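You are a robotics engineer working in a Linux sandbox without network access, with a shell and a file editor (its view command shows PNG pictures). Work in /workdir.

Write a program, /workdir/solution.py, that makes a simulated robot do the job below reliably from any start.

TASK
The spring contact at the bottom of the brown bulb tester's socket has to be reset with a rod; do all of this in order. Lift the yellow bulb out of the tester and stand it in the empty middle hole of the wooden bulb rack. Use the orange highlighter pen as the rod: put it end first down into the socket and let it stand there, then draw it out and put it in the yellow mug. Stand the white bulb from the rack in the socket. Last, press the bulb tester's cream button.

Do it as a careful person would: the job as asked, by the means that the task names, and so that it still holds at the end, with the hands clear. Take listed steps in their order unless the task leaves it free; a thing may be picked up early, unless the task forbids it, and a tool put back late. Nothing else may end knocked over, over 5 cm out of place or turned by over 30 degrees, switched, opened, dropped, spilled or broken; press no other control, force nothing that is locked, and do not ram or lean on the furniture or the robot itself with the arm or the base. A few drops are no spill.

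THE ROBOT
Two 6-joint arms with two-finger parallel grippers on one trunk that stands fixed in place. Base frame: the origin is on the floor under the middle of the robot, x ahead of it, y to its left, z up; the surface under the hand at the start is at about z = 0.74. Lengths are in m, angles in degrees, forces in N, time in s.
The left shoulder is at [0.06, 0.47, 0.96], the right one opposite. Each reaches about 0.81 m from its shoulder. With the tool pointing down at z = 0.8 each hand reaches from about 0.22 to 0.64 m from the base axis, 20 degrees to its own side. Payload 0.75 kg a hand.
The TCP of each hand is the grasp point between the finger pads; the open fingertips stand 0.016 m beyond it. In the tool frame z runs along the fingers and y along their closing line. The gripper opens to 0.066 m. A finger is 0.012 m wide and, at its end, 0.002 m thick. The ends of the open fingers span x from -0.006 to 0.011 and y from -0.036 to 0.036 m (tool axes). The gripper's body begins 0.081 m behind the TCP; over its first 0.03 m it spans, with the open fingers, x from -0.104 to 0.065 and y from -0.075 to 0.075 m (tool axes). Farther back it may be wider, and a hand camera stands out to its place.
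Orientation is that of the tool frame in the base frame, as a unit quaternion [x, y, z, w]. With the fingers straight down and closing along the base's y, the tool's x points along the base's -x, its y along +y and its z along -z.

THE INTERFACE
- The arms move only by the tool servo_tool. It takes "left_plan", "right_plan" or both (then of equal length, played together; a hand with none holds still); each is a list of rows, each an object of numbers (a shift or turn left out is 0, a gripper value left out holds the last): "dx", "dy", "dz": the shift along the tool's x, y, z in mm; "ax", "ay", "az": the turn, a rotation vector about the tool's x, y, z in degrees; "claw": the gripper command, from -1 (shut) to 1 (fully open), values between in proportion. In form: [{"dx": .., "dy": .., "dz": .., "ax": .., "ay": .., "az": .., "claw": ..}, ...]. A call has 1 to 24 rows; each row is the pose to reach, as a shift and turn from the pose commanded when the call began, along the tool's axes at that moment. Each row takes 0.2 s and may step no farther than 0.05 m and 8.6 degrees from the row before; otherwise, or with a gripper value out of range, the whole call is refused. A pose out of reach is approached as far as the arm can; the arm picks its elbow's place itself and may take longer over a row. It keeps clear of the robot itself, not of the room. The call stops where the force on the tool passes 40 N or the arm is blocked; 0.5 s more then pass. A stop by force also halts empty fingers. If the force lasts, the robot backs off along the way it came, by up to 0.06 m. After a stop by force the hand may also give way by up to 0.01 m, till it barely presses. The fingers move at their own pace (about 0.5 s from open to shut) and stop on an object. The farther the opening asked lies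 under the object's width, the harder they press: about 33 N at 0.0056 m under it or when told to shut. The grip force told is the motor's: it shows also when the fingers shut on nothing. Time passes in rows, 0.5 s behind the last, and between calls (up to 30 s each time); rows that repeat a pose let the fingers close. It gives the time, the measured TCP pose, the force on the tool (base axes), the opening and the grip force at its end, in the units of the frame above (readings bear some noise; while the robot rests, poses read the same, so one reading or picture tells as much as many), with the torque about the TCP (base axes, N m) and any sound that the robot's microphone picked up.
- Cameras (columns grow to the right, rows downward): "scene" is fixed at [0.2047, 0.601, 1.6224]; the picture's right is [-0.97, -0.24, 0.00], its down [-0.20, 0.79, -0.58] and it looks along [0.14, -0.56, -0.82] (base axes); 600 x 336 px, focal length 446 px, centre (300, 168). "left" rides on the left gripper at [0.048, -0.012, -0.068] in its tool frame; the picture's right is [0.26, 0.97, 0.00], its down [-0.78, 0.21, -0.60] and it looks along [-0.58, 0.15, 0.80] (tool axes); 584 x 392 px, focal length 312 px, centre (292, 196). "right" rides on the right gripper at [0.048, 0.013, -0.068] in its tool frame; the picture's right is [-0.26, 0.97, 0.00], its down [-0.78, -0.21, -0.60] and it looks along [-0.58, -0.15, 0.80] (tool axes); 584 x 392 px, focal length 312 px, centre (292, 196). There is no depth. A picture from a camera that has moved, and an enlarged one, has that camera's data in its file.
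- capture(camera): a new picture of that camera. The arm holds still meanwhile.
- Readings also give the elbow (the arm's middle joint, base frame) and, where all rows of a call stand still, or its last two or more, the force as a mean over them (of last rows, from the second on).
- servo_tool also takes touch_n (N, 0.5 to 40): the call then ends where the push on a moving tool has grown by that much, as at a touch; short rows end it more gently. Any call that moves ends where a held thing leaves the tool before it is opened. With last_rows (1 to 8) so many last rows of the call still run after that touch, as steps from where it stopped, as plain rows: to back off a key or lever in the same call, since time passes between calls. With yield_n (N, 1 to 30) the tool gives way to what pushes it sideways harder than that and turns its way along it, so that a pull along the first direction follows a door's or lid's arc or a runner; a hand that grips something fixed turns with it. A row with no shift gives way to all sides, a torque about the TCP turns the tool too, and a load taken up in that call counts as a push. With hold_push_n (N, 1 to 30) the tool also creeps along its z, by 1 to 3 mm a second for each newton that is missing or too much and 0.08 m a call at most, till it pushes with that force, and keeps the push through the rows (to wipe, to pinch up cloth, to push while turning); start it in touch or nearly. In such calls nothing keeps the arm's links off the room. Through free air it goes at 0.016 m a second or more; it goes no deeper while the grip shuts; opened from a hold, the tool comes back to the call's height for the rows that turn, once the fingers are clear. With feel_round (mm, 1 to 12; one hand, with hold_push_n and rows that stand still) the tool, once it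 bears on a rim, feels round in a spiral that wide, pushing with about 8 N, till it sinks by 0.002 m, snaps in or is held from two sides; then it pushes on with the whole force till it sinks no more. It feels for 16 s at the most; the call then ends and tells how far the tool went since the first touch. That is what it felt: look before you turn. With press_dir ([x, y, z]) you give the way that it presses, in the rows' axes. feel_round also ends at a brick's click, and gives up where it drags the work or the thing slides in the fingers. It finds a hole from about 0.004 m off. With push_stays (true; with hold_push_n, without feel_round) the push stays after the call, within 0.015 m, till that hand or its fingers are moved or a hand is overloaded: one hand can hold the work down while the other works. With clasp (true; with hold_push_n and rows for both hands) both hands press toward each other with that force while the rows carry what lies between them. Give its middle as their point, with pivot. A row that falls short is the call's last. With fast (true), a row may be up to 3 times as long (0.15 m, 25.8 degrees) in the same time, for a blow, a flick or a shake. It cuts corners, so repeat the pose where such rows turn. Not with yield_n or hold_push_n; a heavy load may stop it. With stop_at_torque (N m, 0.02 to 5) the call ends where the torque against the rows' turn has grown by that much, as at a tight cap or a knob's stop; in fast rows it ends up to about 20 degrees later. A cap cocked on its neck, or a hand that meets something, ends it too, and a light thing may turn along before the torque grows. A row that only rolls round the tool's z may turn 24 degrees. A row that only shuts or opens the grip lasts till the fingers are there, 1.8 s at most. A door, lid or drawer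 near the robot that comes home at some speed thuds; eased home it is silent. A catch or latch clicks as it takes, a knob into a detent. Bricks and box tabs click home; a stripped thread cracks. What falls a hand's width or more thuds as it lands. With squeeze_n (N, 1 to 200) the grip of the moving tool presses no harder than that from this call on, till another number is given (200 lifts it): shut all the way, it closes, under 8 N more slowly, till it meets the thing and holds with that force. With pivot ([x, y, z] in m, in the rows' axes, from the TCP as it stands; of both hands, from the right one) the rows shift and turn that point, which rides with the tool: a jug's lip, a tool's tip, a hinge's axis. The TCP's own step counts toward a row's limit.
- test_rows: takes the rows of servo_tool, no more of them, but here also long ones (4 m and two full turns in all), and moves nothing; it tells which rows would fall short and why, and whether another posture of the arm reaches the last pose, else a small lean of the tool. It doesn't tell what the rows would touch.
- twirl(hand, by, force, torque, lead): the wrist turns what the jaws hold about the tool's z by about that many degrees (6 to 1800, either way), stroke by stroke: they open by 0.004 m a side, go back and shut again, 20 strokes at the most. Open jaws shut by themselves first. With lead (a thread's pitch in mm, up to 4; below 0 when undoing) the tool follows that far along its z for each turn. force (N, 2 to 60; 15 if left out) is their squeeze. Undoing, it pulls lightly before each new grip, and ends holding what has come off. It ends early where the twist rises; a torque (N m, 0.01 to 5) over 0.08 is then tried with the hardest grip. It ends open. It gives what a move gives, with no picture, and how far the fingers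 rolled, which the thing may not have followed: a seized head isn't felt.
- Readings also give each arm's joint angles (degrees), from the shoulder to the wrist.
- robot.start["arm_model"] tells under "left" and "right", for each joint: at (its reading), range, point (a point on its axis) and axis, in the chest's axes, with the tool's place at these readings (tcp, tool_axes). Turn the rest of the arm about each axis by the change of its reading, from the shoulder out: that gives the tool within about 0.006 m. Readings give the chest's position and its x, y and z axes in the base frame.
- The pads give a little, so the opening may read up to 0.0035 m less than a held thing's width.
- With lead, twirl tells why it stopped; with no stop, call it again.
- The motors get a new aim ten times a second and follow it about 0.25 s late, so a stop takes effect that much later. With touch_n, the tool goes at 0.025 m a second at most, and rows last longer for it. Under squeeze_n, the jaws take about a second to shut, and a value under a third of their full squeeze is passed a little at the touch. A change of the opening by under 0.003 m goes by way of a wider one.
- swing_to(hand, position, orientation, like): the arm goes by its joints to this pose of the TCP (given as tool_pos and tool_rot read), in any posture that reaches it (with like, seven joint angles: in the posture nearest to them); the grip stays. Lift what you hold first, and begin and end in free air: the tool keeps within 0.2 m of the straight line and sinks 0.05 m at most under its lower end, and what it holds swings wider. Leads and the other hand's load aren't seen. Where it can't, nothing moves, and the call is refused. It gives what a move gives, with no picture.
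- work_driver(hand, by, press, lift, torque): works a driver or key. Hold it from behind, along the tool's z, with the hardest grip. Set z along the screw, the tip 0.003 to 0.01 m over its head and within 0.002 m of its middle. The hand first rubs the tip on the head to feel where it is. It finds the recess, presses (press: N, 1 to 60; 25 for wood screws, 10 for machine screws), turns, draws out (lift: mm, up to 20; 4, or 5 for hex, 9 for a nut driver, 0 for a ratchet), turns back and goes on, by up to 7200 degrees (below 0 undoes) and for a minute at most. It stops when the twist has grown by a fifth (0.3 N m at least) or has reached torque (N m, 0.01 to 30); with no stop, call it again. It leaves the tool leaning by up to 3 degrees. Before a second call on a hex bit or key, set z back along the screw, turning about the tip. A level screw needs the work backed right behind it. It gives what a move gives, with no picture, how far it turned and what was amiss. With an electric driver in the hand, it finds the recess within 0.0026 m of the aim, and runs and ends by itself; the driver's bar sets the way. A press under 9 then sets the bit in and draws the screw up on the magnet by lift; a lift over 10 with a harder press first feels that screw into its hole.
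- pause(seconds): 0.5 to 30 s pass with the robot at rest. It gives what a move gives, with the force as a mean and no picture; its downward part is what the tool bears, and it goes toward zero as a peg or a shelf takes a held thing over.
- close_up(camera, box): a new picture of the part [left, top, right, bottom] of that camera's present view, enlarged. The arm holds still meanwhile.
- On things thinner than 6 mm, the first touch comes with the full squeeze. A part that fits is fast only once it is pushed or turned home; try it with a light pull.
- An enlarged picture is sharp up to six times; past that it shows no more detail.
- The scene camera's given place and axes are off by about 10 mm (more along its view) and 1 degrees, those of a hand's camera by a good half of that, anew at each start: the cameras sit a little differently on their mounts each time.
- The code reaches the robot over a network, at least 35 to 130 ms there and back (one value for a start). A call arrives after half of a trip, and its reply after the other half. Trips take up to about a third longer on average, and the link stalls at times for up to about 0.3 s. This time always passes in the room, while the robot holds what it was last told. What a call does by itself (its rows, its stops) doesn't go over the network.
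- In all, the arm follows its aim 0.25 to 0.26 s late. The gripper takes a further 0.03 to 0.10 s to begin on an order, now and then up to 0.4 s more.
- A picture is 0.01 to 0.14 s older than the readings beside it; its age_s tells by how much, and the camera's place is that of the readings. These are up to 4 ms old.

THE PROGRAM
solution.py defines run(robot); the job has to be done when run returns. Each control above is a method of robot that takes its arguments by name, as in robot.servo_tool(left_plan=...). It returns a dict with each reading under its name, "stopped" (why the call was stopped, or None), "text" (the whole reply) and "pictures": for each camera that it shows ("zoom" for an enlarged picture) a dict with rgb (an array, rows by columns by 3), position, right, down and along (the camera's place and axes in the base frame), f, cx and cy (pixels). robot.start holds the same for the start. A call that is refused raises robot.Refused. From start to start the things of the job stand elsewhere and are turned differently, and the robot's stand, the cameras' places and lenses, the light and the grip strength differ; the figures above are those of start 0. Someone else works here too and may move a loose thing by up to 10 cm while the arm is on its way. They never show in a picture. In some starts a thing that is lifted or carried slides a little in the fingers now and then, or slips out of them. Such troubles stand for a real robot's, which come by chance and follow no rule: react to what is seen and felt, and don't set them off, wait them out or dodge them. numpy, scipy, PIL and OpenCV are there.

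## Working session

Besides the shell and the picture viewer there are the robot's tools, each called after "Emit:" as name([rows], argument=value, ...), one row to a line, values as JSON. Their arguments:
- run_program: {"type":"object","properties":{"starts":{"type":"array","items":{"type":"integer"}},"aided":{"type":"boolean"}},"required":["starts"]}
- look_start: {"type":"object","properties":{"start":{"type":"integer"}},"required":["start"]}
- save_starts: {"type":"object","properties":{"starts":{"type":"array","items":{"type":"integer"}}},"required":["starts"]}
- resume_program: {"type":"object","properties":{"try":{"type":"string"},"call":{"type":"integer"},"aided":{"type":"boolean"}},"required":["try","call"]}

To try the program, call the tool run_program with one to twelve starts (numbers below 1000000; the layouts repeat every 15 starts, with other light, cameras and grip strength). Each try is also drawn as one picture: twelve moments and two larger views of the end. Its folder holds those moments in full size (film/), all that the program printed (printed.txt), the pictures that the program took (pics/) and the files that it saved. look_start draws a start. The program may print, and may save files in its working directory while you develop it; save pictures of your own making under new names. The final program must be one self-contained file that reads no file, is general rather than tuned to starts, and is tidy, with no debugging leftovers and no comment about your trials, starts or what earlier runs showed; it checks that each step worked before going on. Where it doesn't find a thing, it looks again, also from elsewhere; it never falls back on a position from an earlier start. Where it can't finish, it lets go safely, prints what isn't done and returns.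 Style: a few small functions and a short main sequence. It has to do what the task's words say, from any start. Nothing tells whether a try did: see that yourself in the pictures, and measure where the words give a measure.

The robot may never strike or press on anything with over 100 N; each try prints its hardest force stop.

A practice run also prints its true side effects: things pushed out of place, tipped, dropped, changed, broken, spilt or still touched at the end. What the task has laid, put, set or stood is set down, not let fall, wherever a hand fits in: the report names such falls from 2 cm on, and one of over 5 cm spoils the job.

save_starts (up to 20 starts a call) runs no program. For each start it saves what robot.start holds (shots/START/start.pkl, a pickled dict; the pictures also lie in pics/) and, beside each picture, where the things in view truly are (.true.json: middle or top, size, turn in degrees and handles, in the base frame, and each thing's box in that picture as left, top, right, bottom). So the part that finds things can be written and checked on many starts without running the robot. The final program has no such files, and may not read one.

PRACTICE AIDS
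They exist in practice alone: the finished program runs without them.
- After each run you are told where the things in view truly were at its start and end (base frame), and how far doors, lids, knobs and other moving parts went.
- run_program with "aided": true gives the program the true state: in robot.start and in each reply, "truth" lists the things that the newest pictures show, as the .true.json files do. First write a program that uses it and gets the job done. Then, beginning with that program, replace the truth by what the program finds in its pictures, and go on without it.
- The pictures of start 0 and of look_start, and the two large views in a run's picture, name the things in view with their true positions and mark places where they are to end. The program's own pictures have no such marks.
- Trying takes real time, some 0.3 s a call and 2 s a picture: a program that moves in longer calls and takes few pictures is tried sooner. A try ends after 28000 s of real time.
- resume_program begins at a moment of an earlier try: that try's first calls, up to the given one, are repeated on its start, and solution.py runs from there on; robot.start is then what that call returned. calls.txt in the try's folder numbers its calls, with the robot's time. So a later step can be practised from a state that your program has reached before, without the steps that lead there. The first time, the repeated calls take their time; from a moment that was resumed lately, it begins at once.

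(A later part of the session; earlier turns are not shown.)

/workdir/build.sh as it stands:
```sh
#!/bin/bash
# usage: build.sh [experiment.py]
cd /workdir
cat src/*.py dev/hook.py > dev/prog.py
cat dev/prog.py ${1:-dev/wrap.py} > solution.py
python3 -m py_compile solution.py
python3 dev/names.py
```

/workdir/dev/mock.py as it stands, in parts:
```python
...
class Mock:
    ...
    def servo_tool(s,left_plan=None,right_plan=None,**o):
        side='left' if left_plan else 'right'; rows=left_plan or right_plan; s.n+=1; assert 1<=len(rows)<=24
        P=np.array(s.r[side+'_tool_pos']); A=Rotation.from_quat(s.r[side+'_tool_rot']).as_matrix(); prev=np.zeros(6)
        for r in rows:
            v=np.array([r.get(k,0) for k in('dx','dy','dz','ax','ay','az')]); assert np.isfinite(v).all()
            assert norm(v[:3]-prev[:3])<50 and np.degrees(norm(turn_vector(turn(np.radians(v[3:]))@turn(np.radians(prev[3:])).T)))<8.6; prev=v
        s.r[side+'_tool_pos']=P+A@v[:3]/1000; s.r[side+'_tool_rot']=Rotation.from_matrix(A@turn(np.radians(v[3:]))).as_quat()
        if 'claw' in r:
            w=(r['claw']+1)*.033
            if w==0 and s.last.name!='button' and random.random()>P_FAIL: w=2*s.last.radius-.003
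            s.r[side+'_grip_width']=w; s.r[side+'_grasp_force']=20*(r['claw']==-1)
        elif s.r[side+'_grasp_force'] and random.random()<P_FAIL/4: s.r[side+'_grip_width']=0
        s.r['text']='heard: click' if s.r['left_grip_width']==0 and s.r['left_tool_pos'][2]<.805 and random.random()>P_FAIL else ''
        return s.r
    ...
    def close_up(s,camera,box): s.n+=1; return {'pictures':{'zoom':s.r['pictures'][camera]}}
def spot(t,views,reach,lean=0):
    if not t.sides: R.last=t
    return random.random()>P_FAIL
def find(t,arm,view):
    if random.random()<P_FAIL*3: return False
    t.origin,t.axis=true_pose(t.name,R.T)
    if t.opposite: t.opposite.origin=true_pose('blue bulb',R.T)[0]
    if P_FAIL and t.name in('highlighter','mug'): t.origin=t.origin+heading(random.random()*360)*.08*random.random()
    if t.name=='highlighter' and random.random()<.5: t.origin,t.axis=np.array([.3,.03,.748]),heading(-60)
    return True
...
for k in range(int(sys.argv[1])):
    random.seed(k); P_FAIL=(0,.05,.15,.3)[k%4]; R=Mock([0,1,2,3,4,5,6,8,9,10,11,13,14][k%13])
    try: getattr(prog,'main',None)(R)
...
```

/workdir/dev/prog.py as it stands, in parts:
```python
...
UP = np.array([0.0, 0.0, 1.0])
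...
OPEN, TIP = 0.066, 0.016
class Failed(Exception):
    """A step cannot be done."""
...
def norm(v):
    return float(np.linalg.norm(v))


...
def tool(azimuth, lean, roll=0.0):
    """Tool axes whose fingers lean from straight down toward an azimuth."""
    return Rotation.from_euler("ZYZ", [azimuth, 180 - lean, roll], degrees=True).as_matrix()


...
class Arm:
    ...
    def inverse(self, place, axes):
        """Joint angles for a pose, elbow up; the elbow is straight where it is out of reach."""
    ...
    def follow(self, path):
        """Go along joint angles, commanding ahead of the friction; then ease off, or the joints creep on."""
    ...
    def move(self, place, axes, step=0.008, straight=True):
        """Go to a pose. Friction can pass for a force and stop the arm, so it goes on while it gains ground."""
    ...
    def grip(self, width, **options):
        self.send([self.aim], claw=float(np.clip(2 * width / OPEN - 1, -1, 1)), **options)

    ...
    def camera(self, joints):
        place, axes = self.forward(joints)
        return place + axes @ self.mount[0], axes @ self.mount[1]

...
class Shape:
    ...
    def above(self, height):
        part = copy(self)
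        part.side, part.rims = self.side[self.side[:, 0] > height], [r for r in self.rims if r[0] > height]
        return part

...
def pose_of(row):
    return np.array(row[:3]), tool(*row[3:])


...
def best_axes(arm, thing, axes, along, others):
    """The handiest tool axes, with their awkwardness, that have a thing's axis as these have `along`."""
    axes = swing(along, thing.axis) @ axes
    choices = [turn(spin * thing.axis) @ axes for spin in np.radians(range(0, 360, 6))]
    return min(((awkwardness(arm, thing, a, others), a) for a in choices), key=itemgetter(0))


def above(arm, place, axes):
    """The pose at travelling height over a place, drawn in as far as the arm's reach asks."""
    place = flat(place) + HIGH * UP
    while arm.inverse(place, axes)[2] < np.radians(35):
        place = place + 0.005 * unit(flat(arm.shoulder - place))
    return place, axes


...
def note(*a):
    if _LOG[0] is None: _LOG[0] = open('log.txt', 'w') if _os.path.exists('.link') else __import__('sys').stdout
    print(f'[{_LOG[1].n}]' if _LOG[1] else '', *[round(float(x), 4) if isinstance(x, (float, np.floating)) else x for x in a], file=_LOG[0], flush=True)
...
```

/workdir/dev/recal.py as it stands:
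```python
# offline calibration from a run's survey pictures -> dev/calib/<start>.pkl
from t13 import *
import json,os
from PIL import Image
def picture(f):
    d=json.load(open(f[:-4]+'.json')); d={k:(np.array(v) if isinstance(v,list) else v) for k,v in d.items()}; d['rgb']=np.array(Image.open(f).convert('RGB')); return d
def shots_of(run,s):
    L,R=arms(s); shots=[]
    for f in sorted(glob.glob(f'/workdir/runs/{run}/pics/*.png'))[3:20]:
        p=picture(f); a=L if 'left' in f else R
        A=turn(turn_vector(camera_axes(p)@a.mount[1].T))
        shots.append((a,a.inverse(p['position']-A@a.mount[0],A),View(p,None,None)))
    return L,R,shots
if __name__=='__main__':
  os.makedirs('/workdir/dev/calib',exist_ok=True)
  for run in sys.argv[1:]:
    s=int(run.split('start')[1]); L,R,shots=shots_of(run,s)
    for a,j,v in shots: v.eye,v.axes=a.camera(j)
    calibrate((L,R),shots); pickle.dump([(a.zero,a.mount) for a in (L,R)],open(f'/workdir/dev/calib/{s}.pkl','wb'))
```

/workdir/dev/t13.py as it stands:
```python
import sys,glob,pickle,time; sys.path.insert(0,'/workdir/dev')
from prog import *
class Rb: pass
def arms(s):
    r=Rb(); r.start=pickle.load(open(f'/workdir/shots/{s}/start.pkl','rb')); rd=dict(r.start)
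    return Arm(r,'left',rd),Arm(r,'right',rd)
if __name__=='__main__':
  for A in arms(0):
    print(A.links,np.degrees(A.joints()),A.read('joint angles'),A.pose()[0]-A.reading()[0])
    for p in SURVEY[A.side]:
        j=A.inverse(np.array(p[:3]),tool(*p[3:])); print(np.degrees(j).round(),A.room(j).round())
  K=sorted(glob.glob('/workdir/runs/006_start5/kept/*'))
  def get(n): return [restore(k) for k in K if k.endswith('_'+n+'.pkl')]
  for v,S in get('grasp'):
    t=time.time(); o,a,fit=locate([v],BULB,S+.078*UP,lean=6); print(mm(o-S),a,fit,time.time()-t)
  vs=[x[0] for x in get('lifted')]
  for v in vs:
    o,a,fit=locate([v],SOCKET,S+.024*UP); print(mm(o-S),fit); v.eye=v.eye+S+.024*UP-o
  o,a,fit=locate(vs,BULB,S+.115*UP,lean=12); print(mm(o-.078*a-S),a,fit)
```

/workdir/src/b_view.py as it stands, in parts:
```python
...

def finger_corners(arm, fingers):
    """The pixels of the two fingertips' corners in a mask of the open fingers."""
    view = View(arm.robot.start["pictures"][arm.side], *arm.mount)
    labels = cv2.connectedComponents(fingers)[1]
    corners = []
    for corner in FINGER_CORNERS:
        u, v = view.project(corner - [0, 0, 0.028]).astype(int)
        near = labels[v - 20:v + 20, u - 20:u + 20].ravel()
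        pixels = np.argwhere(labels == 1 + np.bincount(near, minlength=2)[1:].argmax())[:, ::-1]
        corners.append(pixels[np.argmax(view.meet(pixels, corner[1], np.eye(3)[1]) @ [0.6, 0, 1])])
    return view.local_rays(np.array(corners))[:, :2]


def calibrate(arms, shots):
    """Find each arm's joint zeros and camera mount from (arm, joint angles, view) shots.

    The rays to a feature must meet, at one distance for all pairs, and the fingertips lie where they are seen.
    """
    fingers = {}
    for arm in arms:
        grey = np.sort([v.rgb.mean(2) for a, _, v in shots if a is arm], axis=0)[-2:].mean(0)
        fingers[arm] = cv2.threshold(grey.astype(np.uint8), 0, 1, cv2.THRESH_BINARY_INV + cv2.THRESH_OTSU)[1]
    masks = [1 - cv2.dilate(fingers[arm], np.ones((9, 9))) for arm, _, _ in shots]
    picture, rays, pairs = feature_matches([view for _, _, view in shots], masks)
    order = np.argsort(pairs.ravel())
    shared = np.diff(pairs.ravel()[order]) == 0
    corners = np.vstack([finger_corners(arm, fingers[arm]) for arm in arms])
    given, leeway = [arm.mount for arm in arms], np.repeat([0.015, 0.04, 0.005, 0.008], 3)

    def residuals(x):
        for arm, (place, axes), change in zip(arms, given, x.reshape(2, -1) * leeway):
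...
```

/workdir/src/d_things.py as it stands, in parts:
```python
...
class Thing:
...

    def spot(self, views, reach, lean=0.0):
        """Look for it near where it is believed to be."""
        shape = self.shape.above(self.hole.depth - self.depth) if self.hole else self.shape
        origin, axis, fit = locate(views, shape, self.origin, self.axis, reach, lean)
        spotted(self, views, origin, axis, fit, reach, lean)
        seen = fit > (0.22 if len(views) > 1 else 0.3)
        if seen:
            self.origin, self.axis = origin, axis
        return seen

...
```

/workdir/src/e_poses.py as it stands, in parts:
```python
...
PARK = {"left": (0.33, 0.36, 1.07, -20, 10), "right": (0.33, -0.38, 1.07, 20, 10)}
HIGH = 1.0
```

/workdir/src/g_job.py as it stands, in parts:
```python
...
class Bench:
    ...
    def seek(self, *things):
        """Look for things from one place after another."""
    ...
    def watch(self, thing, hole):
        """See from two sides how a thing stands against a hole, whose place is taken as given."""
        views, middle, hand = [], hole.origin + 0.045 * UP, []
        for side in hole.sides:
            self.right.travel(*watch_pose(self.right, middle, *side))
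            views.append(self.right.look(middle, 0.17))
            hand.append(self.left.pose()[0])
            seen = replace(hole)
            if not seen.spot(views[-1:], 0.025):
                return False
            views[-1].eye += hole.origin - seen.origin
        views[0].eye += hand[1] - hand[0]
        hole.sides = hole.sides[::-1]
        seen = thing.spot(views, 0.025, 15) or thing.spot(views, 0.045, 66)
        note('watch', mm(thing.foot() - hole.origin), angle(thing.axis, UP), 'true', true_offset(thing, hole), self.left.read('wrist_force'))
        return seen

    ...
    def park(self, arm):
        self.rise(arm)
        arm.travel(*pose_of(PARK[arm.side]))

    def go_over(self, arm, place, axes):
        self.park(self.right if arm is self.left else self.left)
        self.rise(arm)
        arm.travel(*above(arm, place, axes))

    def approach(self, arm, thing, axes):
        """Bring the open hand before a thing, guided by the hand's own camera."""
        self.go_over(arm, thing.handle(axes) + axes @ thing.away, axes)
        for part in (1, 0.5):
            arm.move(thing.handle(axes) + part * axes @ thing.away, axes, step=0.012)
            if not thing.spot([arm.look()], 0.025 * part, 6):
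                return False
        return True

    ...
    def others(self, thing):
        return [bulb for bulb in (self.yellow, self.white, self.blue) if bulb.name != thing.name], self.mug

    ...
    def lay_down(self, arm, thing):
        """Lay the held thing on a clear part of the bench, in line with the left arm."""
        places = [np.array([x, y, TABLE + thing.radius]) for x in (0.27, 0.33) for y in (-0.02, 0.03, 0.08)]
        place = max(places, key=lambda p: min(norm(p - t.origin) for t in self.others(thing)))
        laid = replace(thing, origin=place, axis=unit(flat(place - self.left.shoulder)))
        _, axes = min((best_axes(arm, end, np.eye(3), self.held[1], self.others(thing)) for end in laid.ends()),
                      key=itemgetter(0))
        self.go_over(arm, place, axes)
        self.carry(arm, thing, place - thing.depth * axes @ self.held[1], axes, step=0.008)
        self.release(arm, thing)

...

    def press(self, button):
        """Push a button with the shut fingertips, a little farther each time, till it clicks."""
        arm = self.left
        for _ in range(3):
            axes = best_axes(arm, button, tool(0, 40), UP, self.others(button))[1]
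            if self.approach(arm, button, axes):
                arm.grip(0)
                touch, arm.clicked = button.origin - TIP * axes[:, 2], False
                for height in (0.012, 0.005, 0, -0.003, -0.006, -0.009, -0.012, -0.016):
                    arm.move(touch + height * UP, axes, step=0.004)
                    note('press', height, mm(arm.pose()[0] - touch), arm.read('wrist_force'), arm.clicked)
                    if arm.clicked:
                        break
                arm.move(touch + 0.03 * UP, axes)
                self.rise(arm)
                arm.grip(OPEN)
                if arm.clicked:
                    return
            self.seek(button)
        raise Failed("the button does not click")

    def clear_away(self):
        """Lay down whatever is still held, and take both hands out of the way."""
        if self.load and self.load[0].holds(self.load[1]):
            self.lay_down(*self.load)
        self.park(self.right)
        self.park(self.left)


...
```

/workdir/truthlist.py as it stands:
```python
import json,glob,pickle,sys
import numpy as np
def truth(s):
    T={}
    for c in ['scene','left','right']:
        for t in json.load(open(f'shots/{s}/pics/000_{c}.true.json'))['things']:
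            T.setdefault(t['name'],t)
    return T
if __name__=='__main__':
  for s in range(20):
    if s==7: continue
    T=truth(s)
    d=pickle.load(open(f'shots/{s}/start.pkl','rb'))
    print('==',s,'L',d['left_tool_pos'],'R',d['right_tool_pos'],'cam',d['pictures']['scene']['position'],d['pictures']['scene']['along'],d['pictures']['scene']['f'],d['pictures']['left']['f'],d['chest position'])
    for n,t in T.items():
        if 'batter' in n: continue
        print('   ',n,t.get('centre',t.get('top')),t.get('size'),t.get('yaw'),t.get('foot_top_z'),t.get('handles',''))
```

View /workdir/view/a.png

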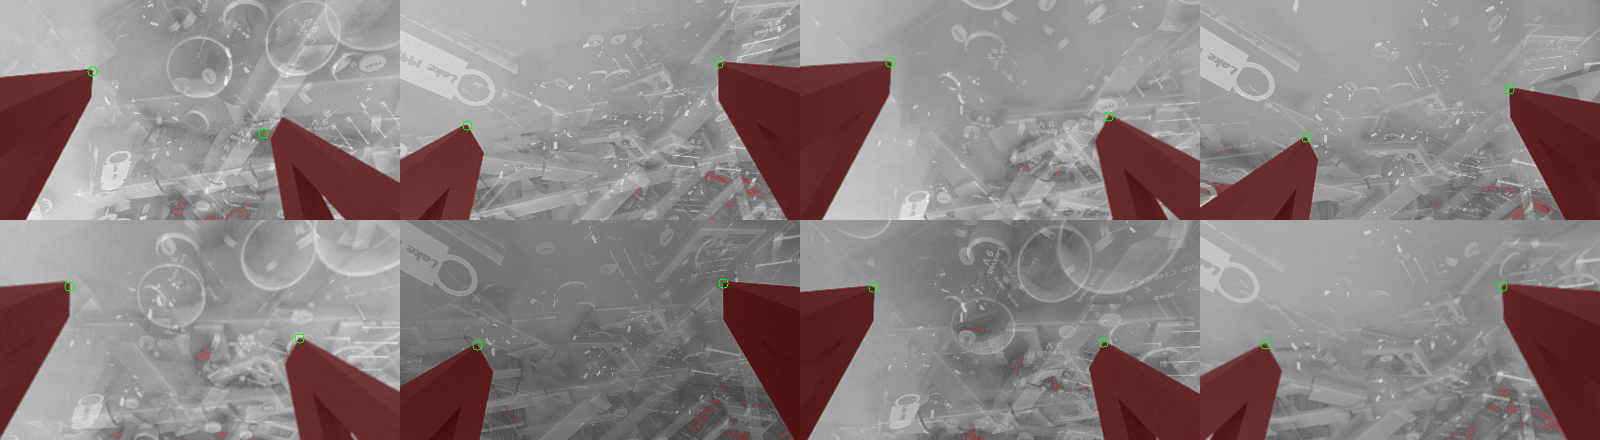

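```bash
cd /workdir && python3 - <<'E'
import sys; sys.path.insert(0,'dev'); from edit import *
sub('src/b_view.py',('''    fingers = {}
    for arm in arms:
        grey = np.sort([v.rgb.mean(2) for a, _, v in shots if a is arm], axis=0)[-2:].mean(0)
        fingers[arm] = cv2.threshold(grey.astype(np.uint8), 0, 1, cv2.THRESH_BINARY_INV + cv2.THRESH_OTSU)[1]
''','''    fingers = {arm: finger_mask([view for a, _, view in shots if a is arm]) for arm in arms}
'''),
('''def finger_corners(''','''def finger_mask(views):
    """The fingers are what stays dark in all pictures of a hand's camera."""
    grey = np.sort([view.rgb.mean(2) for view in views], axis=0)[-2:].mean(0).astype(np.uint8)
    dark = cv2.threshold(grey, 0, 1, cv2.THRESH_BINARY_INV + cv2.THRESH_OTSU)[1]
    return dark & cv2.dilate(cv2.erode(dark, np.ones((5, 5))), np.ones((9, 9)))


def finger_corners('''))
sub('src/d_things.py',('''    def spot(self, views, reach, lean=0.0):
        """Look for it near where it is believed to be."""
        shape = self.shape.above(self.hole.depth - self.depth) if self.hole else self.shape
''','''    def spot(self, views, reach, lean=0.0, hole=None):
        """Look for it near where it is believed to be; a hole may hide its lower part."""
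        shape = self.shape.above(hole.origin[2] - self.origin[2]) if hole else self.shape
'''),("(0.22 if len","(0.19 if len"))
p='src/g_job.py'
sub(p,("thing.spot(views, 0.025, 15) or thing.spot(views, 0.045, 66)","thing.spot(views, 0.025, 15, hole) or thing.spot(views, 0.045, 66, hole)"),
("0.025 * part, 6)","0.025 * part, 6, thing.hole)"),
("key=lambda p: min(norm(p - t.origin) for t in self.others(thing)))","key=lambda p: norm(p - self.mug.origin))"),
('''        self.park(self.right)
        self.park(self.left)
''','''        self.go_over(self.left, *pose_of(REST))
'''))
sub('src/e_poses.py',("HIGH = 1.0","REST = (0.3, 0.02, 1.0, -20, 0)\nHIGH = 1.0"))
cut(p,'    def press','    def clear_away','''    def press(self, button):
        """Tap a button with the shut fingertips, a little deeper each time, till it clicks."""
        arm = self.left
        for _ in range(3):
            axes = best_axes(arm, button, tool(0, 40), UP, self.others(button))[1]
            if self.approach(arm, button, axes):
                touch, arm.clicked = button.origin - TIP * axes[:, 2], False
                arm.grip(0)
                arm.move(touch + 0.018 * UP, axes)
                for depth in (0.002, 0.007, 0.012):
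                    heights = np.r_[0.018 - (0.018 + depth) * np.sin(np.linspace(0, 1.5, 10)), 0.01, 0.018]
                    arm.follow([arm.inverse(touch + height * UP, axes) for height in heights])
                    note('press', depth, arm.clicked)
                    if arm.clicked:
                        return
                arm.grip(OPEN)
            self.seek(button)
        raise Failed("the button does not click")

''')
sub('dev/mock.py',("def spot(t,views,reach,lean=0):","def spot(t,views,reach,lean=0,hole=None):"),("R=Mock([0,1,2,3,4,5,6,8,9,10,11,13,14][k%13])","R=Mock([14,9,2,3,4,5,6,8,1,10,11,13,0][k%13])"),("random.random()<P_FAIL*3","random.random()<P_FAIL*2"))
E
./build.sh; cd dev; (python3 mock.py 16 2>&1 | cut -c1-90 > /tmp/m.txt &); python3 recal.py $(cd ../runs; ls -d 016*) 013_start3 | cut -c1-40; sleep 45; cat /tmp/m.txt; grep -E "GRIP h|RELAY" ../runs/016_start14/log.txt
```

```text
 calibration 5501 4919 0.4773 [ 0.2  0.1
 calibration 4544 3943 0.2229 [-1.5  0.1
 calibration 4418 3702 0.2861 [ 0.  -0. 
 calibration 4976 3834 0.2512 [ 0.3  0.3
 calibration 4285 3280 0.3663 [-2.2  0.1
 calibration 4748 3467 0.4795 [ 0.3 -0.3
 calibration 3963 3434 0.9436 [-0.2  0.5
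 calibration 5317 4235 0.2789 [ 0.7 -0.5
 calibration 5829 4986 0.4298 [ 1.4 -0.1
[148] GRIP highlighter 27.5436 (90, 0, np.float64(24.8)) -0.0474 [-61.  77.  26.  -2.  75. -15.] [ -20.   65.   63. -139.   46.  149.]
[148] RELAY right 1.661 0 [-0.1608 -0.0474 -0.9858]
```

```bash
sleep 60; cat /tmp/m.txt; pgrep -f mock.py
```

```text
Not done, as the button does not click: pressing the button
0 0 344
Not done, as the button does not click: pressing the button
1 0.05 432
Not done, as the button does not click: pressing the button
2 0.15 507
Not done, as the highlighter does not stay in the socket: standing the highlighter in the 
3 0.3 500
Not done, as the button does not click: pressing the button
4 0 321
Not done, as the button does not click: pressing the button
5 0.05 473
Not done, as the button does not click: pressing the button
6 0.15 610
Not done, as the highlighter is not to be seen: standing the highlighter in the socket; pu
7 0.3 250
Not done, as the button does not click: pressing the button
8 0 319
Not done, as the button does not click: pressing the button
9 0.05 399
Not done, as the button does not click: pressing the button
10 0.15 488
Not done, as the rack's middle hole is not to be seen: finding the things; standing the ye
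11 0.3 73
Not done, as the button does not click: pressing the button
12 0 319
Not done, as the button does not click: pressing the button
13 0.05 339
Not done, as the button does not click: pressing the button
14 0.15 611
Not done, as the button does not click: pressing the button
15 0.3 781
```

Emit:
run_program(starts=[104,105,107,108,109,111,102,106])

```text
start 104: the program ran to its end; ended at 336 s after 205 calls; force stops 0; side effects: none; picture: runs/017_start104/film.png
truly, at the start (base frame, m): yellow light bulb middle [0.68, 0.15, 0.849], turned -90.0 degrees; bulb rack middle cup top [0.5, -0.05, 0.75], turned -90.0 degrees; highlighter middle [0.314, -0.023, 0.748], turned 135.0 degrees; bulb tester socket top [0.68, 0.15, 0.795], turned -90.0 degrees; mug middle [0.271, 0.176, 0.787], turned -86.0 degrees; white light bulb middle [0.5, 0.025, 0.804], turned -90.0 degrees; bulb tester test button middle [0.62, 0.11, 0.793], slid to -0.0 (shut 0.0, open 0.003); blue light bulb middle [0.5, -0.125, 0.804], turned -90.0 degrees; D battery middle [0.485, 0.225, 0.759], turned -90.0 degrees; teal nine volt battery middle [0.485, 0.145, 0.752], turned -90.0 degrees; rechargeable AA battery middle [0.475, 0.295, 0.751], turned -90.0 degrees; battery tray middle [0.51, 0.215, 0.75], turned -90.0 degrees; AA battery middle [0.52, 0.145, 0.751], turned -90.0 degrees; rechargeable AA battery middle [0.498, 0.295, 0.751], turned -90.0 degrees; bulb rack middle [0.5, -0.05, 0.753], turned -90.0 degrees; C battery middle [0.535, 0.225, 0.756], turned -90.0 degrees
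truly, at the end (base frame, m): yellow light bulb middle [0.503, -0.054, 0.804], turned -92.0 degrees; bulb rack middle cup top [0.503, -0.054, 0.75], turned -90.0 degrees; highlighter middle [0.338, -0.016, 0.749], turned 119.0 degrees; bulb tester socket top [0.68, 0.15, 0.795], turned -90.0 degrees; mug middle [0.271, 0.176, 0.787], turned -86.0 degrees; white light bulb middle [0.503, 0.021, 0.804], turned -90.0 degrees; bulb tester test button middle [0.62, 0.11, 0.793], slid to -0.0 (shut 0.0, open 0.003); blue light bulb middle [0.503, -0.129, 0.804], turned -90.0 degrees; bulb rack middle [0.503, -0.054, 0.753], turned -90.0 degrees; teal nine volt battery middle [0.485, 0.145, 0.752], turned -90.0 degrees; video tape middle [0.505, -0.395, 0.777], turned -93.0 degrees; AA battery middle [0.52, 0.145, 0.751], turned -90.0 degrees; video tape middle [0.505, -0.395, 0.752], turned -88.0 degrees; D battery middle [0.485, 0.225, 0.759], turned -90.0 degrees; AA battery middle [0.542, 0.145, 0.751], turned -90.0 degrees; bulk tape eraser erase button middle [0.572, -0.435, 0.778], slid to -0.0 (shut 0.0, open 0.003)
truly, parts that move: bulb tester test button slides from 0 (shut) to 3 (open) mm: -0 at the start, -0 to -0 on the way, -0 at the end; battery tester test button slides from 0 (shut) to 3 (open) mm: -0 at the start, -0 to -0 on the way, -0 at the end; battery tester plus contact slides from 0 (shut) to 1 (open) mm: -0 at the start, -0 to -0 on the way, -0 at the end; battery tester sliding contact slides from 0 (shut) to 20 (open) mm: 0 at the start, 0 to 0 on the way, 0 at the end; tape rewinder lid turns from 0 (shut) to 100 (open) degrees: -0 at the start, -0 to -0 on the way, -0 at the end; battery charger start button slides from 0 (shut) to 3 (open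) mm: -0 at the start, -0 to -0 on the way, -0 at the end; smoke alarm battery door turns from 0 (shut) to 100 (open) degrees: -0 at the start, -0 to -0 on the way, -0 at the end; battery charger lid turns from 0 (shut) to 100 (open) degrees: -0 at the start, -0 to -0 on the way, -0 at the end
Not done, as the left hand does not reach that far: standing the highlighter in the socket; putting the highlighter in the mug; standing the white bulb in the socket; pressing the button

start 105: the program ran to its end; ended at 212 s after 127 calls; force stops 0; side effects: none; picture: runs/017_start105/film.png
truly, at the start (base frame, m): yellow light bulb middle [0.68, 0.15, 0.849], turned -90.0 degrees; bulb rack middle cup top [0.5, -0.05, 0.75], turned -90.0 degrees; highlighter middle [0.31, -0.07, 0.748], turned -174.0 degrees; bulb tester socket top [0.68, 0.15, 0.795], turned -90.0 degrees; mug middle [0.261, 0.264, 0.787], turned 36.0 degrees; white light bulb middle [0.5, 0.025, 0.804], turned -90.0 degrees; bulb tester test button middle [0.62, 0.11, 0.793], slid to -0.0 (shut 0.0, open 0.003); blue light bulb middle [0.5, -0.125, 0.804], turned -90.0 degrees; bulb rack middle [0.5, -0.05, 0.753], turned -90.0 degrees; D battery middle [0.485, 0.225, 0.759], turned -90.0 degrees; rechargeable AA battery middle [0.475, 0.295, 0.751], turned -90.0 degrees; teal nine volt battery middle [0.485, 0.145, 0.752], turned -90.0 degrees; rechargeable AA battery middle [0.498, 0.295, 0.751], turned -90.0 degrees; battery tester test button middle [0.487, 0.372, 0.771], slid to -0.0 (shut 0.0, open 0.003); battery tray middle [0.51, 0.215, 0.75], turned -90.0 degrees; C battery middle [0.535, 0.225, 0.756], turned -90.0 degrees
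truly, at the end (base frame, m): yellow light bulb middle [0.813, 0.133, 0.772], turned 155.0 degrees; bulb rack middle cup top [0.5, -0.05, 0.75], turned -90.0 degrees; highlighter middle [0.31, -0.07, 0.748], turned -174.0 degrees; bulb tester socket top [0.68, 0.15, 0.795], turned -90.0 degrees; mug middle [0.261, 0.264, 0.787], turned 36.0 degrees; white light bulb middle [0.5, 0.025, 0.804], turned -90.0 degrees; bulb tester test button middle [0.62, 0.11, 0.793], slid to -0.0 (shut 0.0, open 0.003); blue light bulb middle [0.5, -0.125, 0.804], turned -90.0 degrees; bulb rack middle [0.5, -0.05, 0.753], turned -90.0 degrees; teal nine volt battery middle [0.485, 0.145, 0.752], turned -90.0 degrees; smoke alarm battery door middle [0.301, -0.55, 0.777], turned to -0.0 degrees (shut 0.0, open 100.0); video tape middle [0.505, -0.395, 0.777], turned -93.0 degrees; AA battery middle [0.52, 0.145, 0.751], turned -90.0 degrees; smoke alarm middle [0.3, -0.55, 0.756], turned -90.0 degrees; D battery middle [0.485, 0.225, 0.759], turned -90.0 degrees; video tape middle [0.505, -0.395, 0.752], turned -88.0 degrees
truly, parts that move: bulb tester test button slides from 0 (shut) to 3 (open) mm: -0 at the start, -0 to -0 on the way, -0 at the end; battery tester test button slides from 0 (shut) to 3 (open) mm: -0 at the start, -0 to -0 on the way, -0 at the end; battery tester plus contact slides from 0 (shut) to 1 (open) mm: -0 at the start, -0 to -0 on the way, -0 at the end; battery tester sliding contact slides from 0 (shut) to 20 (open) mm: 0 at the start, 0 to 0 on the way, 0 at the end; tape rewinder lid turns from 0 (shut) to 100 (open) degrees: -0 at the start, -0 to -0 on the way, -0 at the end; battery charger start button slides from 0 (shut) to 3 (open) mm: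 -0 at the start, -0 to -0 on the way, -0 at the end; smoke alarm battery door turns from 0 (shut) to 100 (open) degrees: -0 at the start, -0 to -0 on the way, -0 at the end; battery charger lid turns from 0 (shut) to 100 (open) degrees: -0 at the start, -0 to -0 on the way, -0 at the end
Not done, as the yellow bulb is not to be seen: standing the yellow bulb in the rack; standing the highlighter in the socket; putting the highlighter in the mug; standing the white bulb in the socket; pressing the button

start 107: the program ran to its end; ended at 261 s after 161 calls; force stops 0; side effects: none; picture: runs/017_start107/film.png
truly, at the start (base frame, m): yellow light bulb middle [0.68, 0.15, 0.849], turned -90.0 degrees; bulb rack middle cup top [0.5, -0.05, 0.75], turned -90.0 degrees; highlighter middle [0.332, 0.061, 0.748], turned 155.0 degrees; bulb tester socket top [0.68, 0.15, 0.795], turned -90.0 degrees; mug middle [0.298, 0.221, 0.787], turned -56.0 degrees; white light bulb middle [0.5, 0.025, 0.804], turned -90.0 degrees; bulb tester test button middle [0.62, 0.11, 0.793], slid to -0.0 (shut 0.0, open 0.003); blue light bulb middle [0.5, -0.125, 0.804], turned -90.0 degrees; D battery middle [0.485, 0.225, 0.759], turned -90.0 degrees; rechargeable AA battery middle [0.475, 0.295, 0.751], turned -90.0 degrees; battery tester test button middle [0.487, 0.372, 0.771], slid to -0.0 (shut 0.0, open 0.003); rechargeable AA battery middle [0.498, 0.295, 0.751], turned -90.0 degrees; teal nine volt battery middle [0.485, 0.145, 0.752], turned -90.0 degrees; battery tray middle [0.51, 0.215, 0.75], turned -90.0 degrees; C battery middle [0.535, 0.225, 0.756], turned -90.0 degrees; rechargeable AA battery middle [0.521, 0.295, 0.751], turned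 -90.0 degrees
truly, at the end (base frame, m): yellow light bulb middle [0.5, -0.049, 0.809], turned -80.0 degrees; bulb rack middle cup top [0.502, -0.05, 0.75], turned -90.0 degrees; highlighter middle [0.332, 0.061, 0.748], turned 155.0 degrees; bulb tester socket top [0.68, 0.15, 0.795], turned -90.0 degrees; mug middle [0.298, 0.221, 0.787], turned -56.0 degrees; white light bulb middle [0.502, 0.025, 0.804], turned -90.0 degrees; bulb tester test button middle [0.62, 0.11, 0.793], slid to -0.0 (shut 0.0, open 0.003); blue light bulb middle [0.503, -0.125, 0.804], turned -90.0 degrees; bulb rack middle [0.502, -0.05, 0.753], turned -90.0 degrees; teal nine volt battery middle [0.485, 0.145, 0.752], turned -90.0 degrees; video tape middle [0.505, -0.395, 0.777], turned -93.0 degrees; AA battery middle [0.52, 0.145, 0.751], turned -90.0 degrees; D battery middle [0.485, 0.225, 0.759], turned -90.0 degrees; video tape middle [0.505, -0.395, 0.752], turned -88.0 degrees; AA battery middle [0.542, 0.145, 0.751], turned -90.0 degrees; battery tray middle [0.51, 0.215, 0.75], turned -90.0 degrees
truly, parts that move: bulb tester test button slides from 0 (shut) to 3 (open) mm: -0 at the start, -0 to -0 on the way, -0 at the end; battery tester test button slides from 0 (shut) to 3 (open) mm: -0 at the start, -0 to -0 on the way, -0 at the end; battery tester plus contact slides from 0 (shut) to 1 (open) mm: -0 at the start, -0 to -0 on the way, -0 at the end; battery tester sliding contact slides from 0 (shut) to 20 (open) mm: 0 at the start, 0 to 0 on the way, 0 at the end; tape rewinder lid turns from 0 (shut) to 100 (open) degrees: -0 at the start, -0 to -0 on the way, -0 at the end; battery charger start button slides from 0 (shut) to 3 (open) mm: -0 at the start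, -0 to -0 on the way, -0 at the end; battery charger lid turns from 0 (shut) to 100 (open) degrees: -0 at the start, -0 to -0 on the way, -0 at the end
Not done, as the yellow bulb is not to be seen: standing the yellow bulb in the rack; standing the highlighter in the socket; putting the highlighter in the mug; standing the white bulb in the socket; pressing the button

start 108: the program ran to its end; ended at 127 s after 91 calls; force stops 0; side effects: none; picture: runs/017_start108/film.png
truly, at the start (base frame, m): yellow light bulb middle [0.68, 0.15, 0.849], turned -90.0 degrees; bulb rack middle cup top [0.5, -0.05, 0.75], turned -90.0 degrees; highlighter middle [0.323, -0.084, 0.748], turned -179.0 degrees; bulb tester socket top [0.68, 0.15, 0.795], turned -90.0 degrees; mug middle [0.23, 0.282, 0.787], turned 108.0 degrees; white light bulb middle [0.5, 0.025, 0.804], turned -90.0 degrees; bulb tester test button middle [0.62, 0.11, 0.793], slid to -0.0 (shut 0.0, open 0.003); blue light bulb middle [0.5, -0.125, 0.804], turned -90.0 degrees; D battery middle [0.485, 0.225, 0.759], turned -90.0 degrees; rechargeable AA battery middle [0.475, 0.295, 0.751], turned -90.0 degrees; battery tester test button middle [0.487, 0.372, 0.771], slid to -0.0 (shut 0.0, open 0.003); rechargeable AA battery middle [0.498, 0.295, 0.751], turned -90.0 degrees; teal nine volt battery middle [0.485, 0.145, 0.752], turned -90.0 degrees; bulb rack middle [0.5, -0.05, 0.753], turned -90.0 degrees; battery tester plus contact middle [0.543, 0.367, 0.78], slid to -0.0 (shut 0.0, open 0.001); rechargeable AA battery middle [0.521, 0.295, 0.751], turned -90.0 degrees
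truly, at the end (base frame, m): yellow light bulb middle [0.68, 0.15, 0.849], turned -90.0 degrees; bulb rack middle cup top [0.5, -0.05, 0.75], turned -90.0 degrees; highlighter middle [0.323, -0.084, 0.748], turned -179.0 degrees; bulb tester socket top [0.68, 0.15, 0.795], turned -90.0 degrees; mug middle [0.23, 0.282, 0.787], turned 108.0 degrees; white light bulb middle [0.5, 0.025, 0.804], turned -90.0 degrees; bulb tester test button middle [0.62, 0.11, 0.793], slid to -0.0 (shut 0.0, open 0.003); blue light bulb middle [0.5, -0.125, 0.804], turned -90.0 degrees; bulb rack middle [0.5, -0.05, 0.753], turned -90.0 degrees; teal nine volt battery middle [0.485, 0.145, 0.752], turned -90.0 degrees; smoke alarm battery door middle [0.301, -0.55, 0.777], turned to -0.0 degrees (shut 0.0, open 100.0); video tape middle [0.505, -0.395, 0.777], turned -93.0 degrees; AA battery middle [0.52, 0.145, 0.751], turned -90.0 degrees; smoke alarm middle [0.3, -0.55, 0.756], turned -90.0 degrees; D battery middle [0.485, 0.225, 0.759], turned -90.0 degrees; AA battery middle [0.542, 0.145, 0.751], turned -90.0 degrees
truly, parts that move: bulb tester test button slides from 0 (shut) to 3 (open) mm: -0 at the start, -0 to -0 on the way, -0 at the end; battery tester test button slides from 0 (shut) to 3 (open) mm: -0 at the start, -0 to -0 on the way, -0 at the end; battery tester plus contact slides from 0 (shut) to 1 (open) mm: -0 at the start, -0 to -0 on the way, -0 at the end; battery tester sliding contact slides from 0 (shut) to 20 (open) mm: 0 at the start, 0 to 0 on the way, 0 at the end; tape rewinder lid turns from 0 (shut) to 100 (open) degrees: -0 at the start, -0 to -0 on the way, -0 at the end; battery charger start button slides from 0 (shut) to 3 (open) mm: -0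 at the start, -0 to -0 on the way, -0 at the end; smoke alarm battery door turns from 0 (shut) to 100 (open) degrees: -0 at the start, -0 to -0 on the way, -0 at the end
Not done, as the white bulb is not to be seen: finding the things; standing the yellow bulb in the rack; standing the highlighter in the socket; putting the highlighter in the mug; standing the white bulb in the socket; pressing the button

start 109: the program ran to its end; ended at 137 s after 93 calls; force stops 0; side effects: none; picture: runs/017_start109/film.png
truly, at the start (base frame, m): yellow light bulb middle [0.68, 0.15, 0.849], turned -90.0 degrees; bulb rack middle cup top [0.5, -0.05, 0.75], turned -90.0 degrees; highlighter middle [0.32, 0.016, 0.748], turned -4.0 degrees; bulb tester socket top [0.68, 0.15, 0.795], turned -90.0 degrees; mug middle [0.354, 0.229, 0.787], turned -158.0 degrees; white light bulb middle [0.5, 0.025, 0.804], turned -90.0 degrees; bulb tester test button middle [0.62, 0.11, 0.793], slid to -0.0 (shut 0.0, open 0.003); blue light bulb middle [0.5, -0.125, 0.804], turned -90.0 degrees; bulb rack middle [0.5, -0.05, 0.753], turned -90.0 degrees; D battery middle [0.485, 0.225, 0.759], turned -90.0 degrees; teal nine volt battery middle [0.485, 0.145, 0.752], turned -90.0 degrees; rechargeable AA battery middle [0.475, 0.295, 0.751], turned -90.0 degrees; rechargeable AA battery middle [0.498, 0.295, 0.751], turned -90.0 degrees; battery tray middle [0.51, 0.215, 0.75], turned -90.0 degrees; C battery middle [0.535, 0.225, 0.756], turned -90.0 degrees; battery tester test button middle [0.487, 0.372, 0.771], slid to -0.0 (shut 0.0, open 0.003)
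truly, at the end (base frame, m): yellow light bulb middle [0.68, 0.15, 0.849], turned -90.0 degrees; bulb rack middle cup top [0.5, -0.05, 0.75], turned -90.0 degrees; highlighter middle [0.32, 0.016, 0.748], turned -4.0 degrees; bulb tester socket top [0.68, 0.15, 0.795], turned -90.0 degrees; mug middle [0.354, 0.229, 0.787], turned -158.0 degrees; white light bulb middle [0.5, 0.025, 0.804], turned -90.0 degrees; bulb tester test button middle [0.62, 0.11, 0.793], slid to -0.0 (shut 0.0, open 0.003); blue light bulb middle [0.5, -0.125, 0.804], turned -90.0 degrees; bulb rack middle [0.5, -0.05, 0.753], turned -90.0 degrees; teal nine volt battery middle [0.485, 0.145, 0.752], turned -90.0 degrees; video tape middle [0.505, -0.395, 0.777], turned -93.0 degrees; smoke alarm battery door middle [0.301, -0.55, 0.777], turned to -0.0 degrees (shut 0.0, open 100.0); AA battery middle [0.52, 0.145, 0.751], turned -90.0 degrees; D battery middle [0.485, 0.225, 0.759], turned -90.0 degrees; AA battery middle [0.542, 0.145, 0.751], turned -90.0 degrees; video tape middle [0.505, -0.395, 0.752], turned -88.0 degrees
truly, parts that move: bulb tester test button slides from 0 (shut) to 3 (open) mm: -0 at the start, -0 to -0 on the way, -0 at the end; battery tester test button slides from 0 (shut) to 3 (open) mm: -0 at the start, -0 to -0 on the way, -0 at the end; tape rewinder lid turns from 0 (shut) to 100 (open) degrees: -0 at the start, -0 to -0 on the way, -0 at the end; battery tester plus contact slides from 0 (shut) to 1 (open) mm: -0 at the start, -0 to -0 on the way, -0 at the end; battery tester sliding contact slides from 0 (shut) to 20 (open) mm: 0 at the start, 0 to 0 on the way, 0 at the end; battery charger start button slides from 0 (shut) to 3 (open) mm: -0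 at the start, -0 to -0 on the way, -0 at the end; smoke alarm battery door turns from 0 (shut) to 100 (open) degrees: -0 at the start, -0 to -0 on the way, -0 at the end
Not done, as the white bulb is not to be seen: finding the things; standing the yellow bulb in the rack; standing the highlighter in the socket; putting the highlighter in the mug; standing the white bulb in the socket; pressing the button

start 111: the program ran to its end; ended at 559 s after 313 calls; force stops 0; side effects: none; picture: runs/017_start111/film.png
truly, at the start (base frame, m): yellow light bulb middle [0.68, 0.2, 0.849], turned -90.0 degrees; bulb rack middle cup top [0.5, 0.0, 0.75], turned -90.0 degrees; highlighter middle [0.324, 0.099, 0.748], turned -31.0 degrees; bulb tester socket top [0.68, 0.2, 0.795], turned -90.0 degrees; mug middle [0.268, 0.239, 0.787], turned -129.0 degrees; white light bulb middle [0.5, 0.075, 0.804], turned -90.0 degrees; bulb tester test button middle [0.62, 0.16, 0.793], slid to -0.0 (shut 0.0, open 0.003); blue light bulb middle [0.5, -0.075, 0.804], turned -90.0 degrees; D battery middle [0.485, 0.275, 0.759], turned -90.0 degrees; bulb rack middle [0.5, 0.0, 0.753], turned -90.0 degrees; teal nine volt battery middle [0.485, 0.195, 0.752], turned -90.0 degrees; rechargeable AA battery middle [0.475, 0.345, 0.751], turned -90.0 degrees; rechargeable AA battery middle [0.498, 0.345, 0.751], turned -90.0 degrees; battery tray middle [0.51, 0.265, 0.75], turned -90.0 degrees; battery tester test button middle [0.487, 0.422, 0.771], slid to -0.0 (shut 0.0, open 0.003); C battery middle [0.535, 0.275, 0.756], turned -90.0 degrees
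truly, at the end (base frame, m): yellow light bulb middle [0.501, 0.0, 0.804], turned -93.0 degrees; bulb rack middle cup top [0.501, 0.0, 0.75], turned -90.0 degrees; highlighter middle [0.28, 0.255, 0.808], turned 16.0 degrees; bulb tester socket top [0.68, 0.2, 0.795], turned -90.0 degrees; mug middle [0.268, 0.239, 0.787], turned -129.0 degrees; white light bulb middle [0.68, 0.199, 0.849], turned -38.0 degrees; bulb tester test button middle [0.62, 0.16, 0.793], slid to -0.0 (shut 0.0, open 0.003); blue light bulb middle [0.5, -0.075, 0.804], turned -90.0 degrees; bulb rack middle [0.501, 0.0, 0.753], turned -90.0 degrees; video tape middle [0.505, -0.345, 0.777], turned -93.0 degrees; teal nine volt battery middle [0.485, 0.195, 0.752], turned -90.0 degrees; video tape middle [0.505, -0.345, 0.752], turned -88.0 degrees; label roll middle [0.49, -0.485, 0.754], turned -90.0 degrees; AA battery middle [0.52, 0.195, 0.751], turned -90.0 degrees; bulk tape eraser erase button middle [0.572, -0.385, 0.778], slid to -0.0 (shut 0.0, open 0.003); AA battery middle [0.542, 0.195, 0.751], turned -90.0 degrees
truly, parts that move: bulb tester test button slides from 0 (shut) to 3 (open) mm: -0 at the start, -0 to -0 on the way, -0 at the end; battery tester test button slides from 0 (shut) to 3 (open) mm: -0 at the start, -0 to -0 on the way, -0 at the end; battery tester plus contact slides from 0 (shut) to 1 (open) mm: -0 at the start, -0 to -0 on the way, -0 at the end; tape rewinder lid turns from 0 (shut) to 100 (open) degrees: -0 at the start, -0 to -0 on the way, -0 at the end; battery tester sliding contact slides from 0 (shut) to 20 (open) mm: 0 at the start, 0 to 0 on the way, 0 at the end; battery charger start button slides from 0 (shut) to 3 (open) mm: -0 at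 the start, -0 to -0 on the way, -0 at the end; bulk tape eraser erase button slides from 0 (shut) to 3 (open) mm: -0 at the start, -0 to -0 on the way, -0 at the end; battery charger lid turns from 0 (shut) to 100 (open) degrees: -0 at the start, -0 to -0 on the way, -0 at the end

start 102: the program ran to its end; ended at 235 s after 141 calls; force stops 0; side effects: none; picture: runs/017_start102/film.png
truly, at the start (base frame, m): yellow light bulb middle [0.68, 0.15, 0.849], turned -90.0 degrees; bulb rack middle cup top [0.5, -0.05, 0.75], turned -90.0 degrees; highlighter middle [0.255, 0.049, 0.748], turned 153.0 degrees; bulb tester socket top [0.68, 0.15, 0.795], turned -90.0 degrees; mug middle [0.368, 0.242, 0.787], turned 69.0 degrees; white light bulb middle [0.5, 0.025, 0.804], turned -90.0 degrees; bulb tester test button middle [0.62, 0.11, 0.793], slid to -0.0 (shut 0.0, open 0.003); blue light bulb middle [0.5, -0.125, 0.804], turned -90.0 degrees; bulb rack middle [0.5, -0.05, 0.753], turned -90.0 degrees; tape rewinder lid middle [0.654, -0.09, 0.811], turned to -0.0 degrees (shut 0.0, open 100.0); D battery middle [0.485, 0.225, 0.759], turned -90.0 degrees; teal nine volt battery middle [0.485, 0.145, 0.752], turned -90.0 degrees; rechargeable AA battery middle [0.475, 0.295, 0.751], turned -90.0 degrees; tape rewinder middle [0.655, -0.09, 0.774], turned -90.0 degrees; battery tray middle [0.51, 0.215, 0.75], turned -90.0 degrees; rechargeable AA battery middle [0.498, 0.295, 0.751], turned -90.0 degrees
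truly, at the end (base frame, m): yellow light bulb middle [0.507, -0.013, 0.772], turned -88.0 degrees; bulb rack middle cup top [0.5, -0.05, 0.75], turned -90.0 degrees; highlighter middle [0.255, 0.049, 0.748], turned 153.0 degrees; bulb tester socket top [0.68, 0.15, 0.795], turned -90.0 degrees; mug middle [0.368, 0.242, 0.787], turned 69.0 degrees; white light bulb middle [0.5, 0.025, 0.804], turned -90.0 degrees; bulb tester test button middle [0.62, 0.11, 0.793], slid to -0.0 (shut 0.0, open 0.003); blue light bulb middle [0.5, -0.125, 0.804], turned -90.0 degrees; teal nine volt battery middle [0.485, 0.145, 0.752], turned -90.0 degrees; bulb rack middle [0.5, -0.05, 0.753], turned -90.0 degrees; video tape middle [0.505, -0.395, 0.777], turned -93.0 degrees; AA battery middle [0.52, 0.145, 0.751], turned -90.0 degrees; video tape middle [0.505, -0.395, 0.752], turned -88.0 degrees; D battery middle [0.485, 0.225, 0.759], turned -90.0 degrees; AA battery middle [0.542, 0.145, 0.751], turned -90.0 degrees; bulk tape eraser erase button middle [0.572, -0.435, 0.778], slid to -0.0 (shut 0.0, open 0.003)
truly, parts that move: bulb tester test button slides from 0 (shut) to 3 (open) mm: -0 at the start, -0 to -0 on the way, -0 at the end; tape rewinder lid turns from 0 (shut) to 100 (open) degrees: -0 at the start, -0 to -0 on the way, -0 at the end; battery tester test button slides from 0 (shut) to 3 (open) mm: -0 at the start, -0 to -0 on the way, -0 at the end; battery tester plus contact slides from 0 (shut) to 1 (open) mm: -0 at the start, -0 to -0 on the way, -0 at the end; battery tester sliding contact slides from 0 (shut) to 20 (open) mm: 0 at the start, 0 to 0 on the way, 0 at the end; battery charger start button slides from 0 (shut) to 3 (open) mm: -0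 at the start, -0 to -0 on the way, -0 at the end; bulk tape eraser erase button slides from 0 (shut) to 3 (open) mm: -0 at the start, -0 to -0 on the way, -0 at the end; battery charger lid turns from 0 (shut) to 100 (open) degrees: -0 at the start, -0 to -0 on the way, -0 at the end
Not done, as the yellow bulb is not to be seen: standing the yellow bulb in the rack; standing the highlighter in the socket; putting the highlighter in the mug; standing the white bulb in the socket; pressing the button

start 106: the program ran to its end; ended at 329 s after 188 calls; force stops 0; side effects: none; picture: runs/017_start106/film.png
truly, at the start (base frame, m): yellow light bulb middle [0.68, 0.15, 0.849], turned -90.0 degrees; bulb rack middle cup top [0.5, -0.05, 0.75], turned -90.0 degrees; highlighter middle [0.299, -0.061, 0.748], turned 165.0 degrees; bulb tester socket top [0.68, 0.15, 0.795], turned -90.0 degrees; mug middle [0.285, 0.157, 0.787], turned 98.0 degrees; white light bulb middle [0.5, 0.025, 0.804], turned -90.0 degrees; bulb tester test button middle [0.62, 0.11, 0.793], slid to -0.0 (shut 0.0, open 0.003); blue light bulb middle [0.5, -0.125, 0.804], turned -90.0 degrees; D battery middle [0.485, 0.225, 0.759], turned -90.0 degrees; teal nine volt battery middle [0.485, 0.145, 0.752], turned -90.0 degrees; bulb rack middle [0.5, -0.05, 0.753], turned -90.0 degrees; rechargeable AA battery middle [0.475, 0.295, 0.751], turned -90.0 degrees; AA battery middle [0.52, 0.145, 0.751], turned -90.0 degrees; battery tray middle [0.51, 0.215, 0.75], turned -90.0 degrees; rechargeable AA battery middle [0.498, 0.295, 0.751], turned -90.0 degrees; C battery middle [0.535, 0.225, 0.756], turned -90.0 degrees
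truly, at the end (base frame, m): yellow light bulb middle [0.501, -0.051, 0.804], turned -84.0 degrees; bulb rack middle cup top [0.501, -0.051, 0.75], turned -90.0 degrees; highlighter middle [0.52, -0.107, 0.756], turned -37.0 degrees; bulb tester socket top [0.68, 0.15, 0.795], turned -90.0 degrees; mug middle [0.285, 0.157, 0.787], turned 98.0 degrees; white light bulb middle [0.501, 0.024, 0.804], turned -90.0 degrees; bulb tester test button middle [0.62, 0.11, 0.793], slid to -0.0 (shut 0.0, open 0.003); blue light bulb middle [0.501, -0.126, 0.804], turned -90.0 degrees; bulb rack middle [0.501, -0.051, 0.753], turned -90.0 degrees; teal nine volt battery middle [0.485, 0.145, 0.752], turned -90.0 degrees; video tape middle [0.505, -0.395, 0.777], turned -93.0 degrees; AA battery middle [0.52, 0.145, 0.751], turned -90.0 degrees; video tape middle [0.505, -0.395, 0.752], turned -88.0 degrees; D battery middle [0.485, 0.225, 0.759], turned -90.0 degrees; AA battery middle [0.542, 0.145, 0.751], turned -90.0 degrees; bulk tape eraser erase button middle [0.572, -0.435, 0.778], slid to -0.0 (shut 0.0, open 0.003)
truly, parts that move: bulb tester test button slides from 0 (shut) to 3 (open) mm: -0 at the start, -0 to -0 on the way, -0 at the end; battery tester test button slides from 0 (shut) to 3 (open) mm: -0 at the start, -0 to -0 on the way, -0 at the end; battery tester plus contact slides from 0 (shut) to 1 (open) mm: -0 at the start, -0 to -0 on the way, -0 at the end; battery tester sliding contact slides from 0 (shut) to 20 (open) mm: 0 at the start, 0 to 0 on the way, 0 at the end; computer tower disc tray slides from 0 (shut) to 140 (open) mm: 0 at the start, 0 to 0 on the way, 0 at the end; tape rewinder lid turns from 0 (shut) to 100 (open) degrees: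 -0 at the start, -0 to -0 on the way, -0 at the end; battery charger start button slides from 0 (shut) to 3 (open) mm: -0 at the start, -0 to -0 on the way, -0 at the end; battery charger lid turns from 0 (shut) to 100 (open) degrees: -0 at the start, -0 to -0 on the way, -0 at the end
Not done, as the highlighter is not to be seen: standing the highlighter in the socket; putting the highlighter in the mug; standing the white bulb in the socket; pressing the button
```

```bash
cd /workdir && python3 dev/ev.py 017; grep -c "heard: click" runs/017*/log.txt | cut -d: -f2 | tr '\n' ' '; sed -i "s/s.r\['left_tool_pos'\]\[2\]<.805/s.r['left_tool_pos'][2]<.83 and len(rows)>12/" dev/mock.py
```

```text
102 cal0.80/0.2 |75y6.1 t t t w8 w27 LOST107 low118y0.14 low118y0.16 w-16 NOTIN
104 cal0.70/0.2 |75y5.8 t w10 w26 w5 w-6 w-2 w-1 w-15 w-16 ok |174h22.5 RELAY174rig t |201h9.7
105 cal0.87/15.1 |73y5.9 t t t w3 LOST95 low106y0.08 low106y0.09 w-16 NOTIN
106 cal0.87/0.4 |68y6.1 t t t w11 w28 w8 w-13 w-17 ok |141h7.4 t LOST157 low166h0.05 low166h0.07 w-23 NOTIN
107 cal0.86/0.5 |75y5.8 t t w9 w28 w7 w-11 w-10 NOTIN
108 cal0.85/0.4
109 cal0.76/0.4
111 cal0.82/0.3 |77y4.8 t w8 w29 w8 w-11 w-17 ok |143h6.1 t w28 w4 w-21 w-22 ok |192h3.5 t t t w8 w29 w7 m233 ok |242w3.0 t t w11 w24 w6 w-21 w-23 ok p0.002
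0 0 0 0 0 0 0 1 
```

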